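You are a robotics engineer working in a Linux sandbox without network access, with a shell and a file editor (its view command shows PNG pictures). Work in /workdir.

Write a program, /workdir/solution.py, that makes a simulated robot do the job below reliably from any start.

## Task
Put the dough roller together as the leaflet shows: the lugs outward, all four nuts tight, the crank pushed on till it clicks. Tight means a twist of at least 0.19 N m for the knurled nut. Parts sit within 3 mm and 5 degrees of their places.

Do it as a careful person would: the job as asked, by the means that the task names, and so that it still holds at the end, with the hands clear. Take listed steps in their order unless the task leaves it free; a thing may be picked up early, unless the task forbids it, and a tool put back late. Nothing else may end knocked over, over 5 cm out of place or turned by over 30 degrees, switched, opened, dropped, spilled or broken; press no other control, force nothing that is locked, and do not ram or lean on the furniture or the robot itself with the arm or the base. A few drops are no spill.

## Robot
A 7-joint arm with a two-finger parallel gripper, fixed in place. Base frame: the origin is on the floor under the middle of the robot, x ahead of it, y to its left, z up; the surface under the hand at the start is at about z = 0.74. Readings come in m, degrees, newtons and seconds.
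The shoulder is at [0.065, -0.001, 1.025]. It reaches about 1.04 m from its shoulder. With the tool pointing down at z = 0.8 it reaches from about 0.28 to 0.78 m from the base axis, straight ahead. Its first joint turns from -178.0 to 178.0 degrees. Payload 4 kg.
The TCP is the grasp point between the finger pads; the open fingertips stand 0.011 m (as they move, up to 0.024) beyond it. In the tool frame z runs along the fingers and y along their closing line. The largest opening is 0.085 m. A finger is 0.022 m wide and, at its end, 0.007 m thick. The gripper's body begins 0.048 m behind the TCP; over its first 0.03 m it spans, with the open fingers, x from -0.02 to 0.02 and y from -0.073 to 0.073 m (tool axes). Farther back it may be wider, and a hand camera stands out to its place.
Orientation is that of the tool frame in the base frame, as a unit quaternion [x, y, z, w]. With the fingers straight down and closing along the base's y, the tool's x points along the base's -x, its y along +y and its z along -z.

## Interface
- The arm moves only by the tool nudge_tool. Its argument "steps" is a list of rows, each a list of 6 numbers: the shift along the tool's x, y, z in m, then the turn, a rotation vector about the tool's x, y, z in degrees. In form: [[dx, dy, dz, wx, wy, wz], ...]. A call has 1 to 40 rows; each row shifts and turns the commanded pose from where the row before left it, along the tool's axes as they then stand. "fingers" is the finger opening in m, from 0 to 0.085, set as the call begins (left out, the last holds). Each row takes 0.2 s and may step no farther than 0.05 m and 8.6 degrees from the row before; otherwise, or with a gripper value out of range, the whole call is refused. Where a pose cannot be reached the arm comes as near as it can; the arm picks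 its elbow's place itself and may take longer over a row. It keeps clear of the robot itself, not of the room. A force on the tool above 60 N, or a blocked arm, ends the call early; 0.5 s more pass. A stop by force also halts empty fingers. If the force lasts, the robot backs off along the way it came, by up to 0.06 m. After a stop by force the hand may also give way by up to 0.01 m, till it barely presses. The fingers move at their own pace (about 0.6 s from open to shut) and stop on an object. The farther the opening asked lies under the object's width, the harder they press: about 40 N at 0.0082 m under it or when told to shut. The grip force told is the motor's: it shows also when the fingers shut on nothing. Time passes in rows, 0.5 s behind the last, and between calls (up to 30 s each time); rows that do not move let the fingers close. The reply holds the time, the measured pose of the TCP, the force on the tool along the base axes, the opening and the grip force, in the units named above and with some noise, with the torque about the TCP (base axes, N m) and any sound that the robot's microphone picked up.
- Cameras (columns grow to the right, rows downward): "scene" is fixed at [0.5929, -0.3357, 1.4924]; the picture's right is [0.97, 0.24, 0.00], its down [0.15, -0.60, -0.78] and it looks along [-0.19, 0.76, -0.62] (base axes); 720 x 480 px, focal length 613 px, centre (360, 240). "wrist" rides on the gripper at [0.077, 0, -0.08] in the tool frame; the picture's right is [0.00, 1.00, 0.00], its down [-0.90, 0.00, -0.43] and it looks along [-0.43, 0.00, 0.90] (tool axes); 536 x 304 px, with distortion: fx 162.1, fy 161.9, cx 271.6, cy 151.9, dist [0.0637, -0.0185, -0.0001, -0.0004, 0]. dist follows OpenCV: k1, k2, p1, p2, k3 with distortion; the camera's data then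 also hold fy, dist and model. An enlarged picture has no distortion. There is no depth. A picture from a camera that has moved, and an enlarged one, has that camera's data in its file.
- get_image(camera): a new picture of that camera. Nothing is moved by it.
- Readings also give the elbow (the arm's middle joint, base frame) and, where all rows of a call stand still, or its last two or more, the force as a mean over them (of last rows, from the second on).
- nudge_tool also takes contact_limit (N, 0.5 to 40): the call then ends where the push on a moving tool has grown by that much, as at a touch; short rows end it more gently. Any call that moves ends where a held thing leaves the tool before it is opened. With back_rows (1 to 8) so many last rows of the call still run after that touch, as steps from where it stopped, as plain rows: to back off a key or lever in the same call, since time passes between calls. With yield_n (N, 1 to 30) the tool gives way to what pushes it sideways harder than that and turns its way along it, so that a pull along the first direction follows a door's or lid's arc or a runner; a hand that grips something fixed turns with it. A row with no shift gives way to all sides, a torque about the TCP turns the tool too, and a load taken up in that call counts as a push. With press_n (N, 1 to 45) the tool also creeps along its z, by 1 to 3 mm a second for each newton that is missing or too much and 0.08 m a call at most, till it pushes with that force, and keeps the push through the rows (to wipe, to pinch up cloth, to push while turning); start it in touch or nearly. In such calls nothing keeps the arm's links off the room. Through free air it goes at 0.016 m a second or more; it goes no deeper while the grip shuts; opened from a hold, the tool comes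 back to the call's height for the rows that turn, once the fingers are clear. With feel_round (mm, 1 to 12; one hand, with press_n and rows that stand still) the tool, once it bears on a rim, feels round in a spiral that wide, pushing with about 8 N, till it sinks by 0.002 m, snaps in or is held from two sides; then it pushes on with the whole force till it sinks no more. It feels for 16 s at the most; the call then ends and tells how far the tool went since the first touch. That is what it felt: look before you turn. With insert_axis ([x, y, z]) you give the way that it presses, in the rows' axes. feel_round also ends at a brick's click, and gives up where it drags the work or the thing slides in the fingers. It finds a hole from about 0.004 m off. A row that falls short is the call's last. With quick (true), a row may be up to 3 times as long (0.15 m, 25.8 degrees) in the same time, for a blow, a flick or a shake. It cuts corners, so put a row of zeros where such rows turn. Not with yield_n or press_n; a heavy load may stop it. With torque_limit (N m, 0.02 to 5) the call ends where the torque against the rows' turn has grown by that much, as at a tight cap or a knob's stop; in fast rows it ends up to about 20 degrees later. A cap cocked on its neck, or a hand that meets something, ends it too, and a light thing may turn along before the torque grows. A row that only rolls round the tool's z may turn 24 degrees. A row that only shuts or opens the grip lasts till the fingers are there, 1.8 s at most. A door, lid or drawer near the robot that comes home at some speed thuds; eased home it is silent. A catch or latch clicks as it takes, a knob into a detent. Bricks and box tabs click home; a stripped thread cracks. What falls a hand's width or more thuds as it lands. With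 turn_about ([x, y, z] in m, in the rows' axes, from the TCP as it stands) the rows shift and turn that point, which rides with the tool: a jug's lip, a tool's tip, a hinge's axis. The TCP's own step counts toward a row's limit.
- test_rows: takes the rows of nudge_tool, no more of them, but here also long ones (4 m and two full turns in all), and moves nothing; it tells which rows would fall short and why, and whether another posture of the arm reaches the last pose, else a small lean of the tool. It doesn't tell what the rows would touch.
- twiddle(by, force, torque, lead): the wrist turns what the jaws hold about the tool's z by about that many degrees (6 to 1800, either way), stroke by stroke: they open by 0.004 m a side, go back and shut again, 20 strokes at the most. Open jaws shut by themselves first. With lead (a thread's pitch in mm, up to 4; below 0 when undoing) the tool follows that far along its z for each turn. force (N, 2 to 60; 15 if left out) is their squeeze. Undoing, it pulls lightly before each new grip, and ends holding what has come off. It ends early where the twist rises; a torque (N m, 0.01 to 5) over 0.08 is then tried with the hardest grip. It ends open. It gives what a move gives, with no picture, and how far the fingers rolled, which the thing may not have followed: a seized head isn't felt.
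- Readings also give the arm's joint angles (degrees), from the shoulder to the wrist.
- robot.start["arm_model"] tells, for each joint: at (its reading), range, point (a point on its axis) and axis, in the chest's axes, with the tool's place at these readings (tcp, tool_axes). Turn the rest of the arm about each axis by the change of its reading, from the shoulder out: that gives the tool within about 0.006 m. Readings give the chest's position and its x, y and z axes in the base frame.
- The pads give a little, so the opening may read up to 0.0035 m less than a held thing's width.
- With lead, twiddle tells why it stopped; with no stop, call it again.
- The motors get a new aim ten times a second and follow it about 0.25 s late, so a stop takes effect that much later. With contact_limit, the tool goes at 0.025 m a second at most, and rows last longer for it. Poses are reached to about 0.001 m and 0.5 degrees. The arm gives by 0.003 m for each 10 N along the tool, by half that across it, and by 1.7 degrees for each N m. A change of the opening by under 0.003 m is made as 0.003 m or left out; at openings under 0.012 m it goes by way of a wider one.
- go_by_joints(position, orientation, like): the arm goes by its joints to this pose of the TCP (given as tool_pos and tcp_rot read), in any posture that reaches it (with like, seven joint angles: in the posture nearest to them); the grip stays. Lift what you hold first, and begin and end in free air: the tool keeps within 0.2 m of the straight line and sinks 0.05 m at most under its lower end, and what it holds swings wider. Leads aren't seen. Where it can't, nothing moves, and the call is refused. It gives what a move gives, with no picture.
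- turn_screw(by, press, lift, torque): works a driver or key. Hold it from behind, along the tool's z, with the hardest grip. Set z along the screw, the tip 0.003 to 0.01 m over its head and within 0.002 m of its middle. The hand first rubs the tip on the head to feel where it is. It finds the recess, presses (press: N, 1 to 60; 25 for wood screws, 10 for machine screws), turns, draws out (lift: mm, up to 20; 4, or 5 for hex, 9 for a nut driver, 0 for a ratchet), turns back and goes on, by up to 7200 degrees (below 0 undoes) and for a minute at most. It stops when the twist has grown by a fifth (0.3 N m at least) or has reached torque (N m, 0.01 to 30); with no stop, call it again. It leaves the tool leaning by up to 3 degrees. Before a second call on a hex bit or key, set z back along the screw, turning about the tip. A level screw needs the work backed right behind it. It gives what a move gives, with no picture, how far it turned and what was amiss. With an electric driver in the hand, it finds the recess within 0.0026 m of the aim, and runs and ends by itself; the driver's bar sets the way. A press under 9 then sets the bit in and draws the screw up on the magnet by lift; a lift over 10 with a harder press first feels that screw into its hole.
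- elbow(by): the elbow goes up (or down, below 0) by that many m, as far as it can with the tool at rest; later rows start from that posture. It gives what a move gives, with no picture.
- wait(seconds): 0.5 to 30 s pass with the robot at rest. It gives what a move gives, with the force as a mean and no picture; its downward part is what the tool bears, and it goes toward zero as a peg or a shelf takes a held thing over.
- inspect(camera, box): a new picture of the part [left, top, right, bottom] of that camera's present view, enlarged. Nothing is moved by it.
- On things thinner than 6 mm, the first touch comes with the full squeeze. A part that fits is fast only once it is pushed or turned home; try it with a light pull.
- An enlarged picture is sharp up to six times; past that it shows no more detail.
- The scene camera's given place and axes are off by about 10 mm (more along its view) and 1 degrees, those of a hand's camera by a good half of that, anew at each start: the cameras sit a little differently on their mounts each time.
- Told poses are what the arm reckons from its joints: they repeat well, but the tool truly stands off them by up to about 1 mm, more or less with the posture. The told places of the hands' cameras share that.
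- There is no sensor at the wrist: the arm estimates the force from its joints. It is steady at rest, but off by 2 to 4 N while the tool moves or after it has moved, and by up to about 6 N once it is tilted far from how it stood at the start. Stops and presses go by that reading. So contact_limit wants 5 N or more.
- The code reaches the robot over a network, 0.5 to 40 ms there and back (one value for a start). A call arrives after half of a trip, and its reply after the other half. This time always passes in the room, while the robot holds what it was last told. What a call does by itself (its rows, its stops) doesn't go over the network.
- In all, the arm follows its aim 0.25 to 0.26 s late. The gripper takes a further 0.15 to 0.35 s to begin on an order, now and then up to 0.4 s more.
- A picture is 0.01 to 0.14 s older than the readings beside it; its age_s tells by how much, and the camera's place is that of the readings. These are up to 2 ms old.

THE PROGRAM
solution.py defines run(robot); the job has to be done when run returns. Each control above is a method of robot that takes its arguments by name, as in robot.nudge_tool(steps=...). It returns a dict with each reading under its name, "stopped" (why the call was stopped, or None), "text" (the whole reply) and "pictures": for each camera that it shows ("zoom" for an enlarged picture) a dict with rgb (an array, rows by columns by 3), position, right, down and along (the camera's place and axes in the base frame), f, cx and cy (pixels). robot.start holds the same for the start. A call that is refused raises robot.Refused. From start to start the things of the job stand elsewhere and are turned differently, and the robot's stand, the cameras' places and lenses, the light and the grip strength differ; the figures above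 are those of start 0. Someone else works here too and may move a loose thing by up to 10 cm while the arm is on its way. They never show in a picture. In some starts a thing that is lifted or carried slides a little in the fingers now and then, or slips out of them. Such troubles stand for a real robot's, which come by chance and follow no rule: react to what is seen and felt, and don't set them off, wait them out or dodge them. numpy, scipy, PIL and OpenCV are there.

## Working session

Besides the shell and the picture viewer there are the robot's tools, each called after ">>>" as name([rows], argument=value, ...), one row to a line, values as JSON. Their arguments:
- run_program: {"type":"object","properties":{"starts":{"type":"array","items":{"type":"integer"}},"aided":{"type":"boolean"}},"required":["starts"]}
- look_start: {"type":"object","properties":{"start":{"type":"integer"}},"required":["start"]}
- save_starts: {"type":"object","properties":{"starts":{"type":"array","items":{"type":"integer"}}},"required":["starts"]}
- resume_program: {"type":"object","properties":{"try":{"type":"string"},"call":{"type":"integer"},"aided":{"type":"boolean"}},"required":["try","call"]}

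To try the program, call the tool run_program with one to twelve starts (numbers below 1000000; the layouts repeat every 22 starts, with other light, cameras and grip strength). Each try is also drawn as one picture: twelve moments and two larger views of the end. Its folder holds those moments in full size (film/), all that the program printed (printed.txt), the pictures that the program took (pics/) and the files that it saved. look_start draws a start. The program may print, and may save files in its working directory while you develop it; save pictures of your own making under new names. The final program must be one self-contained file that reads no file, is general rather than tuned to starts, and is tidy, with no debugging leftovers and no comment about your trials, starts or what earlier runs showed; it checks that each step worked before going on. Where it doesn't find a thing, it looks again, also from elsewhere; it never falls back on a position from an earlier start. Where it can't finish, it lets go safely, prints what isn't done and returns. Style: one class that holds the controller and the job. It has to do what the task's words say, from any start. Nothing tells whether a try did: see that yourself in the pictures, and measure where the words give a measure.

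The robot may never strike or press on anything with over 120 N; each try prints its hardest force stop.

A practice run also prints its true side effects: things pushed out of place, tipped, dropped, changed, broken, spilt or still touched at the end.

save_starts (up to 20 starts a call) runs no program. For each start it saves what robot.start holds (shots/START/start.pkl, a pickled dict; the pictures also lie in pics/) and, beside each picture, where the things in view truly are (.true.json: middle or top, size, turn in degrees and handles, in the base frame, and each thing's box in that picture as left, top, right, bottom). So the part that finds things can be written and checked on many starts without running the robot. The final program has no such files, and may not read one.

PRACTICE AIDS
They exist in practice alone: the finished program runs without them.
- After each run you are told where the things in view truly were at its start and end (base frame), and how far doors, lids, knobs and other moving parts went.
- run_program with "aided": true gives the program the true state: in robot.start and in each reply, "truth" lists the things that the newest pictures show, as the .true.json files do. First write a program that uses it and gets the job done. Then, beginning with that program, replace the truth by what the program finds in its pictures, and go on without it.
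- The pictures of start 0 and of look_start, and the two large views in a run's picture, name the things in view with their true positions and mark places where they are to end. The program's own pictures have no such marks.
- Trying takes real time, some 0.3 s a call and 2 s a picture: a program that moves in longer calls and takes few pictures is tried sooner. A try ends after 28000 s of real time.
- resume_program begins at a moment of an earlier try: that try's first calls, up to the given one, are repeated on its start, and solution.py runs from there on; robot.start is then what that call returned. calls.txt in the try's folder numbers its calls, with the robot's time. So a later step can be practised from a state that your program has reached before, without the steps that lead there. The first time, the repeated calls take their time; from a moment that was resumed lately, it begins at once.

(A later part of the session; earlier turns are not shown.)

```bash
cd /workdir && ls && wc -l src/*.py && cat build.sh
```

```text
__pycache__
build.sh
dev
pics
runs
shots
solution.py
src
start0
    22 src/a_head.py
   198 src/b_geom.py
   129 src/c_models.py
   387 src/d_vision.py
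   315 src/e_plan.py
  1015 src/f_job.py
  2066 total
#!/bin/bash
# ./build.sh            -> the final program;  ./build.sh dev [python statements] -> with tracing hooks
cd /workdir
cat src/*.py > solution.py
if [ "$1" = dev ]; then cat dev/hooks.py >> solution.py; printf 'VERBOSE=False\nOVERLAYS=1\n%s\n' "$2" >> solution.py; fi
python3 -m py_compile solution.py && wc -l solution.py
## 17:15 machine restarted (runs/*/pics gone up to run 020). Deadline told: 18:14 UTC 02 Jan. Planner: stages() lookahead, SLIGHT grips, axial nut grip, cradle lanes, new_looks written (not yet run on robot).
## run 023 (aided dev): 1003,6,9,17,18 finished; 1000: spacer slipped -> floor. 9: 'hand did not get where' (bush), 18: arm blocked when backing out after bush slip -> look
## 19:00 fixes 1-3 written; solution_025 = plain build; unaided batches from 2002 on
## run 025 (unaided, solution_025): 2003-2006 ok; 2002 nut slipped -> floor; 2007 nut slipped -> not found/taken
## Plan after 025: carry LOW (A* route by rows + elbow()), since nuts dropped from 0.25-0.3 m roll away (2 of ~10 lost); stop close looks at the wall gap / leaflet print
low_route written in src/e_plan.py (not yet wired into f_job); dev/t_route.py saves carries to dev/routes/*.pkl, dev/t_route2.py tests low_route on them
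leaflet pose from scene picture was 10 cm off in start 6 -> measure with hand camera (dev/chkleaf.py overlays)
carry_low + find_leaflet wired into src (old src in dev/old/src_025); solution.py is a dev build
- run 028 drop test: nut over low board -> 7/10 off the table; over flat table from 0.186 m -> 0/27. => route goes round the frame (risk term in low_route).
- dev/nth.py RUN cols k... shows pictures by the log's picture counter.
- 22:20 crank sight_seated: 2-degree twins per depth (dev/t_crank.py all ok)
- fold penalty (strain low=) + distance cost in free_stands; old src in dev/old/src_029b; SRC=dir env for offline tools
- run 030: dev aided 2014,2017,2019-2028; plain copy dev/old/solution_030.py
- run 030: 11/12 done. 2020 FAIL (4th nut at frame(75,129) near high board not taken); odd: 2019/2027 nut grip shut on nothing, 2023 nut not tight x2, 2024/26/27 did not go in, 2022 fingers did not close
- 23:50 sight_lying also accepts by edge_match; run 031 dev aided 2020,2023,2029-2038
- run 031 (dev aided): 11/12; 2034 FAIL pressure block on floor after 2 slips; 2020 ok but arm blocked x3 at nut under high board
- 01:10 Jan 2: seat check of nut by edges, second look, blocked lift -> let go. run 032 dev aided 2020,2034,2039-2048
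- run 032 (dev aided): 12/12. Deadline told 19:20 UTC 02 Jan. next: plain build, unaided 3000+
```

```bash
cd /workdir && cat src/d_vision.py
```

```text
# ---------------------------------------------------------------- pictures

def make_view(picture):
    """A picture without distortion, with its camera's told pose."""
    rgb = np.asarray(picture["rgb"], np.uint8)
    f, cx, cy = picture["f"], picture["cx"] - 0.5, picture["cy"] - 0.5
    if picture.get("dist") is not None:
        lens = np.array([[f, 0, cx], [0, picture.get("fy", f), cy], [0, 0, 1]])
        ideal = np.array([[f, 0, cx], [0, f, cy], [0, 0, 1]])
        rgb = cv2.undistort(rgb, lens, np.array(picture["dist"], float), None, ideal)
    told = shift(*picture["position"])
    u, _, v = np.linalg.svd(np.column_stack([picture["right"], picture["down"], picture["along"]]))
    told[:3, :3] = u @ v
    lab = cv2.cvtColor(rgb.astype(np.float32) / 255, cv2.COLOR_RGB2Lab)
    return Record(rgb=rgb, lab=cv2.GaussianBlur(lab, (0, 0), 0.7) * np.float32([1, 1.5, 1.5]), f=f,
                  centre=np.array([cx, cy]), size=np.array(rgb.shape[1::-1]), told=told, pose=told,
                  blockers=[], hand=None, table=None, colours=None)


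def ramp(values, low, high):
    return np.clip((values - low) / (high - low), 0, 1)


def paint(view, table=None):
    """Gives each pixel its share of each of COLOURS, judged against the table's colour."""
    logs = np.log(cv2.GaussianBlur(view.rgb.astype(np.float32), (0, 0), 0.8) + 8)
    tone = np.dstack([logs[..., 0] - logs[..., 1], logs[..., 2] - logs[..., 1], logs[..., 1]])
    expected, slack = ((0.09, -0.23), 0.13) if table is None else (table[:2], 0.05)
    tan = (np.abs(tone[..., :2] - expected) < slack).all(2)
    if tan.mean() > 0.08:
        table = np.median(tone[tan], axis=0)
    view.table = np.array([0.09, -0.23, 4.9]) if table is None else table
    warm, blue, light = np.moveaxis(tone - view.table.astype(np.float32), 2, 0)
    green = ramp(-warm, 0.17, 0.35)
    red = ramp(warm, 0.35, 0.6) * ramp(blue, -0.3, -0.1)
    plain = (1 - green) * (1 - red)
    brass = ramp(-blue - 0.8 * warm, 0.15, 0.35) * plain
    grey = ramp(blue, 0.05, 0.12) * plain
    wood = ramp(warm, 0.06, 0.13) * ramp(-blue, 0.03, 0.12) * plain * (1 - brass)
    view.colours = np.dstack([green, red, brass, grey * ramp(light, -0.8, -0.5),
                              grey * ramp(-light, 0.3, 0.55), wood])
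    view.bare = (np.abs(warm) < 0.07) & (np.abs(blue) < 0.08)
    return view


def project(view, points):
    """Pixels of points given in the camera's frame."""
    return view.centre + view.f * points[..., :2] / np.maximum(points[..., 2:], 0.005)


def cast(view, pixels, height):
    """Where the rays through these pixels meet the level plane at that height."""
    pixels = np.asarray(pixels, float)
    rays = np.concatenate([(pixels - view.centre) / view.f, np.ones(pixels.shape[:-1] + (1,))], -1)
    rays = rays @ view.pose[:3, :3].T
    return view.pose[:3, 3] + rays * (height - view.pose[2, 3]) / np.minimum(rays[..., 2:], -1e-3)


def visible_edges(shape, pose, view, most=400, border=3, blocked=True):
    """The shape's edge points that show in the view, with their pixels and edge normals."""
    relative = inverse(view.pose) @ pose
    eye = inverse(relative)[:3, 3]
    sight = eye - shape.points
    sight /= np.linalg.norm(sight, axis=1, keepdims=True)
    left, right = (shape.left * sight).sum(1), (shape.right * sight).sum(1)
    outline = (left > 0) != (right > 0)
    seen = carry(relative, shape.points)
    pixels = project(view, seen)
    along = project(view, seen + shape.tangents @ relative[:3, :3].T * 1e-4) - pixels
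    length = np.linalg.norm(along, axis=1) * 1e4
    keep = outline | (shape.sharp & (np.minimum(left, right) > 0.12))
    keep &= (seen[:, 2] > 0.02) & (pixels > border).all(1) & (pixels < view.size - 1 - border).all(1)
    keep &= length * seen[:, 2] > 0.25 * view.f
    index = np.flatnonzero(keep)
    if len(index):
        run = np.cumsum(length[index] * shape.lengths[index])
        index = index[np.unique((run / max(2.0, run[-1] / (1.5 * most))).astype(int), return_index=True)[1]]
        index = index[~hidden(shape, shape.points[index], eye)]
    camera = view.pose[:3, 3]
    ray = carry(pose, shape.middle) - camera
    for other, place in view.blockers if blocked else ():
        aside = carry(place, other.middle) - camera
        aside -= ray * np.clip(aside @ ray / (ray @ ray), 0, 1)
        if len(index) and np.linalg.norm(aside) < shape.radius + other.radius:
            back = inverse(place)
            index = index[~hidden(other, carry(back @ pose, shape.points[index]), carry(back, camera))]
    normals = along[index, ::-1] * (1, -1) * 1e4 / length[index, None]
    outward = (shape.left[index] + shape.right[index]) @ relative[:3, :3].T
    normals[((project(view, seen[index] + outward * 1e-4) - pixels[index]) * normals).sum(1) < 0] *= -1
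    return Record(points=shape.points[index], pixels=pixels[index], normals=normals,
                  outline=outline[index], scale=view.f / seen[index, 2], index=index)


def sample(image, pixels):
    return cv2.remap(image, pixels.astype(np.float32), None, cv2.INTER_LINEAR, borderMode=cv2.BORDER_REPLICATE)


def edge_peaks(view, edges, reach, count=3):
    """The strongest colour steps along each edge normal: offsets in pixels, and strengths."""
    steps = np.arange(-reach - 2, reach + 3)
    line = edges.pixels[:, None] + steps[None, :, None] * edges.normals[:, None]
    side = (edges.normals[:, ::-1] * (1.2, -1.2))[:, None]
    colours = sum(sample(view.lab, line + k * side) for k in (-1, 0, 1)) / 3
    slope = np.linalg.norm(colours[:, 2:] - colours[:, :-2], axis=2)
    before, at, after = slope[:, :-2], slope[:, 1:-1], slope[:, 2:]
    peaks = np.where((at >= before) & (at > after), at, 0.0)
    offsets = steps[2:-2] + 0.5 * (before - after) / np.minimum(before - 2 * at + after, -1e-6)
    best = np.argsort(-peaks, axis=1)[:, :count]
    return np.take_along_axis(offsets, best, 1), np.take_along_axis(peaks, best, 1)


def fit_edges(shape, views, place, spread, reaches, start=None, most=400):
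    """Finds the numbers x for which the shape's edges meet those of the pictures.

    place(x, view) gives the poses of the shape and of the camera; spread is how far each number is
    expected to lie from zero; reaches are the search widths of the rounds. Also gives the share of
    the edge points that found an edge, and the count of edge points.
    """
    spread = np.asarray(spread, float)
    x = np.zeros(len(spread)) if start is None else np.array(start, float)

    def across(numbers, view, edges):
        pose, camera = place(numbers, view)
        pixels = project(view, carry(inverse(camera) @ pose, edges.points))
        return ((pixels - edges.pixels) * edges.normals).sum(1)

    share, total = 0.0, 0
    for reach in reaches:
        matches = []
        for view in views:
            pose, view.pose = place(x, view)
            edges = visible_edges(shape, pose, view, most)
            if len(edges.points) >= 6:
                pixels = int(np.clip(np.ceil(reach * np.median(edges.scale)), 2, 45))
                matches.append((view, edges, pixels, *edge_peaks(view, edges, pixels)))
        if not matches:
            return x, 0.0, 0
        slopes = [np.column_stack([across(x + step, view, edges) for step in np.diag(spread * 1e-3)]) * 1e3
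                  for view, edges, *_ in matches]
        move = np.zeros(len(x))
        for narrowing in (0.7, 0.5, 0.35, 0.25):
            normal, pull, met = np.eye(len(x)), -(x / spread + move), []
            for (view, edges, pixels, offsets, strengths), slope in zip(matches, slopes):
                misses = offsets - (slope @ move)[:, None]
                trust = strengths ** 2 / (strengths ** 2 + 36)
                weights = trust / (1 + (misses / max(0.7, pixels * narrowing)) ** 2) ** 2
                pick = np.arange(len(misses)), (weights * np.sqrt(strengths)).argmax(1)
                weight = weights[pick] * np.where(edges.outline, 1.0, 0.5)
                normal += slope.T @ (slope * weight[:, None])
                pull += slope.T @ (weight * misses[pick])
                near = np.abs(misses) < np.maximum(1.2, 0.35 * MM * edges.scale)[:, None]
                met.append((trust * near).max(1))
            move += np.linalg.solve(normal, pull)
        x = x + move * spread
        met = np.concatenate(met)
        share, total = met.mean(), len(met)
    for view in views:
        view.pose = place(x, view)[1]
    return x, share, total


def edge_match(shape, pose, view):
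    """How well the shape's edges show in the picture, whatever its colours (0 to 1)."""
    _, share, count = fit_edges(shape, [view], lambda x, view: (pose, view.pose), [1.0], [0.6 * MM])
    return share * count / (count + 10)


def colour_match(shape, pose, view):
    """How well the shape's outline has its own colour inside and another outside (0 to 1)."""
    edges = visible_edges(shape, pose, view, 200)
    if edges.outline.sum() < 6:
        return 0.0
    step = (np.maximum(1.5, shape.inset * edges.scale)[:, None] * edges.normals)[edges.outline]
    own = shape.colours[edges.index][edges.outline]
    inside, outside = (view.colours[(*np.clip(edges.pixels[edges.outline] + way * step, 0, view.size - 1)
                                     .round().astype(int).T[::-1], own)] for way in (-1, 1))
    return float(np.mean(inside * (1 - 0.7 * outside)))


def slide_templates(shape, view, poses, radius, grain):
    """Slides the shape, in each of these poses, over the picture; gives (score, pose) best first."""
    depth = carry(inverse(view.pose) @ poses[0], shape.middle)[2]
    if depth < 0.03:
        return []
    zoom = min(1.0, depth / view.f / grain)
    lab = cv2.resize(view.lab, None, fx=zoom, fy=zoom, interpolation=cv2.INTER_AREA)
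    colours = [cv2.resize(layer, lab.shape[1::-1], interpolation=cv2.INTER_AREA) for layer in cv2.split(view.colours)]
    dx, dy = (cv2.Sobel(lab, cv2.CV_32F, *order, scale=0.25) for order in ((1, 0), (0, 1)))
    maps = []
    for angle in np.arange(8) * np.pi / 8:
        along = np.linalg.norm(dx * np.cos(angle) + dy * np.sin(angle), axis=2)
        beside = np.linalg.norm(dy * np.cos(angle) - dx * np.sin(angle), axis=2)
        step = np.maximum(along - beside, 0)
        maps.append(cv2.GaussianBlur(step / (step + 8), (0, 0), 0.8))
    reach = int(np.ceil(radius * view.f * zoom / depth))
    maps = np.pad(np.array(maps + colours).astype(np.float32),
                  ((0, 0), (reach + 4,) * 2, (reach + 4,) * 2))
    windows = np.lib.stride_tricks.sliding_window_view(maps, (2 * reach + 1,) * 2, axis=(1, 2))

    def total(layers, pixels):
        columns, rows = (pixels + 4).round().astype(int).T
        return windows[layers, rows, columns].sum(0)

    found = []
    for pose in poses:
        edges = visible_edges(shape, pose, view, 90)
        rim_points = edges.outline
        if rim_points.sum() < 10:
            continue
        pixels = (edges.pixels + 0.5) * zoom - 0.5
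        ways = np.round(np.arctan2(edges.normals[:, 1], edges.normals[:, 0]) * 8 / np.pi).astype(int) % 8
        own, step = 8 + shape.colours[edges.index][rim_points], 1.5 * edges.normals[rim_points]
        score = total(ways, pixels) / (len(ways) + 10) + 0.6 * (
            total(own, pixels[rim_points] - step) - 0.7 * total(own, pixels[rim_points] + step)) / (len(own) + 10)
        row, column = np.unravel_index(score.argmax(), score.shape)
        middle = carry(pose, shape.middle)
        pixel = project(view, carry(inverse(view.pose), middle)) + (np.array([column, row]) - reach) / zoom
        found.append((score.max(), shift(*cast(view, pixel, middle[2]) - middle) @ pose))
    return sorted(found, key=lambda entry: -entry[0])


def fit_lying(shape, pose, views, reaches, askew=False):
    """Fits a shape that lies level, or else askew; gives its pose and a mark from 0 to 1."""
    middle = shift(*carry(pose, shape.middle))
    lift, tip = (0.004, 0.08) if askew else (0.0005, 1e-5)

    def place(x, view):
        return middle @ twist(x) @ inverse(middle) @ pose, view.pose

    x, share, count = fit_edges(shape, views, place, [0.005, 0.005, lift, tip, tip, 0.1], reaches)
    pose = place(x, views[0])[0]
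    colour = np.mean([colour_match(shape, pose, view) for view in views])
    return pose, float(np.sqrt(share * colour) * count / (count + 10))


def look_alike(kind):
    """The turn, end for end or upside down, after which a part looks much the same."""
    return turn("z", 180) if kind in ROLLERS else shift(z=2 * shape_of(kind).middle[2]) @ turn("x", 180)


def right_way_round(kind, pose, views, askew=False):
    """The pose, or its look-alike if that fits the pictures clearly better; a part with like sides, face up."""
    if kind in ("spacer", "bridge"):
        return pose if pose[2, 2] >= 0 else pose @ look_alike(kind)
    if kind in ("nut", "crank"):
        return pose
    (_, mark), (other, other_mark) = (fit_lying(shape_of(kind), guess, views, np.array([3, 2, 1, 0.6]) * MM, askew)
                                      for guess in (pose, pose @ look_alike(kind)))
    return other if other_mark > mark + 0.05 else pose


def best_depth(shape, pose, views):
    """Moves a pose along the first picture's line of sight till the shape has its colours in the others."""
    ray = unit(carry(pose, shape.middle) - views[0].pose[:3, 3])
    steps = np.arange(-0.04, 0.041, 0.002)
    points = carry(pose, shape.points) + steps[:, None, None] * ray
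    scores = -abs(steps)
    for view in views[1:]:
        pixels = project(view, carry(inverse(view.pose), points))
        columns, rows = np.clip(pixels, 0, view.size - 1).round().astype(int).T
        scores += view.colours[rows, columns, shape.colours[:, None]].mean(0)
    return shift(*ray * steps[np.convolve(scores, np.ones(3), "same").argmax()]) @ pose


def locate(shape, views, poses, radius, grain=0.001, tries=3, askew=False):
    """Fits of a lying shape within radius of these poses, as (pose, mark), the best first."""
    fits, tried = [(poses[0], 0.0)], []
    reaches = np.array([4, 3, 2, 1.5, 1, 0.7] if askew else [3, 2, 1, 0.7]) * grain
    apart = 8 * grain + 0.4 * askew * shape.radius
    for _, pose in slide_templates(shape, views[0], poses, radius, grain):
        if all(gap(pose, other)[1] > 20 or gap(pose, other)[0] > apart for other in tried):
            tried.append(pose)
            guess = best_depth(shape, pose, views) if askew and views[1:] else pose
            fits.append(fit_lying(shape, guess, views, reaches, askew))
            if len(tried) == tries:
                break
    return sorted(fits, key=lambda fit: -fit[1])


def in_sight(shape, pose, view):
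    """The share of a shape's edges that is neither hidden nor out of the picture."""
    return len(visible_edges(shape, pose, view, 10000).index) / max(
        1, len(visible_edges(shape, pose, view, 10000, -10000, blocked=False).index))


def evidence(shape, pose, view, mark):
    """Weighs a fit's mark by the length of the edges that show, so that shapes can be compared."""
    edges = visible_edges(shape, pose, view, 10000)
    return (mark - 0.3) * np.maximum(shape.lengths[edges.index], 2 / edges.scale).sum()


def around(point, radius):
    return point + radius * np.vstack([np.eye(3), -np.eye(3)])


def colour_at(view, points, colours, but=None):
    """The share of these colours at these points; None if the picture has no clear sight of them all."""
    seen = carry(inverse(view.pose), points)
    pixels = project(view, seen)
    if seen[:, 2].min() < 0.05 or (np.abs(pixels / view.size - 0.5) > 0.48).any():
        return None
    for other, place in view.blockers:
        back = inverse(place)
        if place is not but and hidden(other, carry(back, points), carry(back, view.pose[:3, 3])).any():
            return None
    columns, rows = pixels.round().astype(int).T
    return sum(view.colours[rows, columns, COLOURS.index(colour)].mean() for colour in colours)


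def is_missing(shape, pose, view):
    """Whether the picture has a clear sight of a part's place, and lacks the part's colour there."""
    corners = carry(pose, shape.corners[0])
    middle = corners.mean(0)
    share = colour_at(view, middle + (corners - middle) * 0.5, shape.tints[:1], pose)
    return share is not None and share < 0.12 and np.linalg.norm(middle - view.pose[:3, 3]) < 0.6


def roller_kind(pose, view):
    """Tells the rollers apart by the long shaft end; None if its place is out of sight."""
    points = np.array([(x, y, 0) for x in range(116, 146, 3) for y in (-2, 0, 2)]) * MM
    share = colour_at(view, carry(pose, points), ("pale", "black"))
    return None if share is None else "driving roller" if share > 0.4 else "idle roller"


def cover(view, shape, pose, tints=COLOURS):
    """The pixels that a shape's solids of these colours cover, and a rim round them."""
    mask = np.zeros(view.size[::-1], np.uint8)
    for corners, tint in zip(shape.corners, shape.tints):
        seen = carry(inverse(view.pose) @ pose, corners)
        if tint in tints and (seen[:, 2] > 0.005).any():
            pixels = np.clip(project(view, seen), -1e4, 1e4).round().astype(np.int32)
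            cv2.fillConvexPoly(mask, cv2.convexHull(pixels), 1)
    return cv2.dilate(mask, np.ones((5, 5), np.uint8)) > 0


def unexplained(view, colour):
    """The pixels of a colour that the known things do not account for."""
    mask = view.colours[..., COLOURS.index(colour)] > 0.5
    for shape, pose in view.blockers:
        mask &= ~cover(view, shape, pose, set(COLOURS) - {"green", "wood"} | {colour})
    return mask


def tabletop(view):
    """The pixels inside the table's outline, as far as its colour shows that."""
    kernel = np.ones((7, 7), np.uint8)
    _, labels, stats, _ = cv2.connectedComponentsWithStats(cv2.erode(view.bare.astype(np.uint8), kernel))
    rows, columns = np.nonzero((stats[labels, cv2.CC_STAT_AREA] > 1500) & (labels > 0))
    mask = np.zeros(labels.shape, np.uint8)
    if len(rows):
        cv2.fillConvexPoly(mask, cv2.convexHull(np.column_stack([columns, rows]).astype(np.int32)), 1)
    return mask > 0


def blobs(view, colour, height, whole=True, bare=0.1, within=True):
    """Unexplained patches of a colour, as (middle at that height, area), the largest first.

    whole leaves out those that run into the hand or out of the picture; bare is the least share of
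    the table's colour round a patch; within are the pixels that count.
    """
    mask = unexplained(view, colour) & within
    mask = cv2.morphologyEx(mask.astype(np.uint8), cv2.MORPH_CLOSE, np.ones((3, 3), np.uint8))
    _, labels, stats, centres = cv2.connectedComponentsWithStats(mask)
    edge = np.pad(np.zeros(view.size[::-1] - 4, bool), 2, constant_values=True)
    if view.hand:
        edge |= cv2.dilate(cover(view, *view.hand).astype(np.uint8), np.ones((5, 5), np.uint8)) > 0
    cut = set(labels[edge]) if whole else ()
    found = []
    for label, ((left, top, wide, high, area), centre) in enumerate(zip(stats, centres)):
        if label and label not in cut and area >= 8:
            middle = cast(view, centre, height)
            ray = np.linalg.norm(middle - view.pose[:3, 3])
            ground = view.bare[max(0, top - 20):top + high + 20, max(0, left - 20):left + wide + 20]
            if ray < 2.5 and ground.mean() >= bare:
                found.append((middle, area * carry(inverse(view.pose), middle)[2] ** 3 / ray / view.f ** 2))
    return sorted(found, key=lambda entry: -entry[1])


def triangulate(ray, colour, views):
    """Of the points along a line of sight, the first at which other pictures show a patch of that colour too."""
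    scores = np.linspace(0.2, 0, len(ray))
    for view in views:
        patches = cv2.GaussianBlur(unexplained(view, colour).astype(np.float32), (0, 0), 3)
        scores += sample(patches, project(view, carry(inverse(view.pose), ray))[None])[0]
    return ray[scores.argmax()]
```

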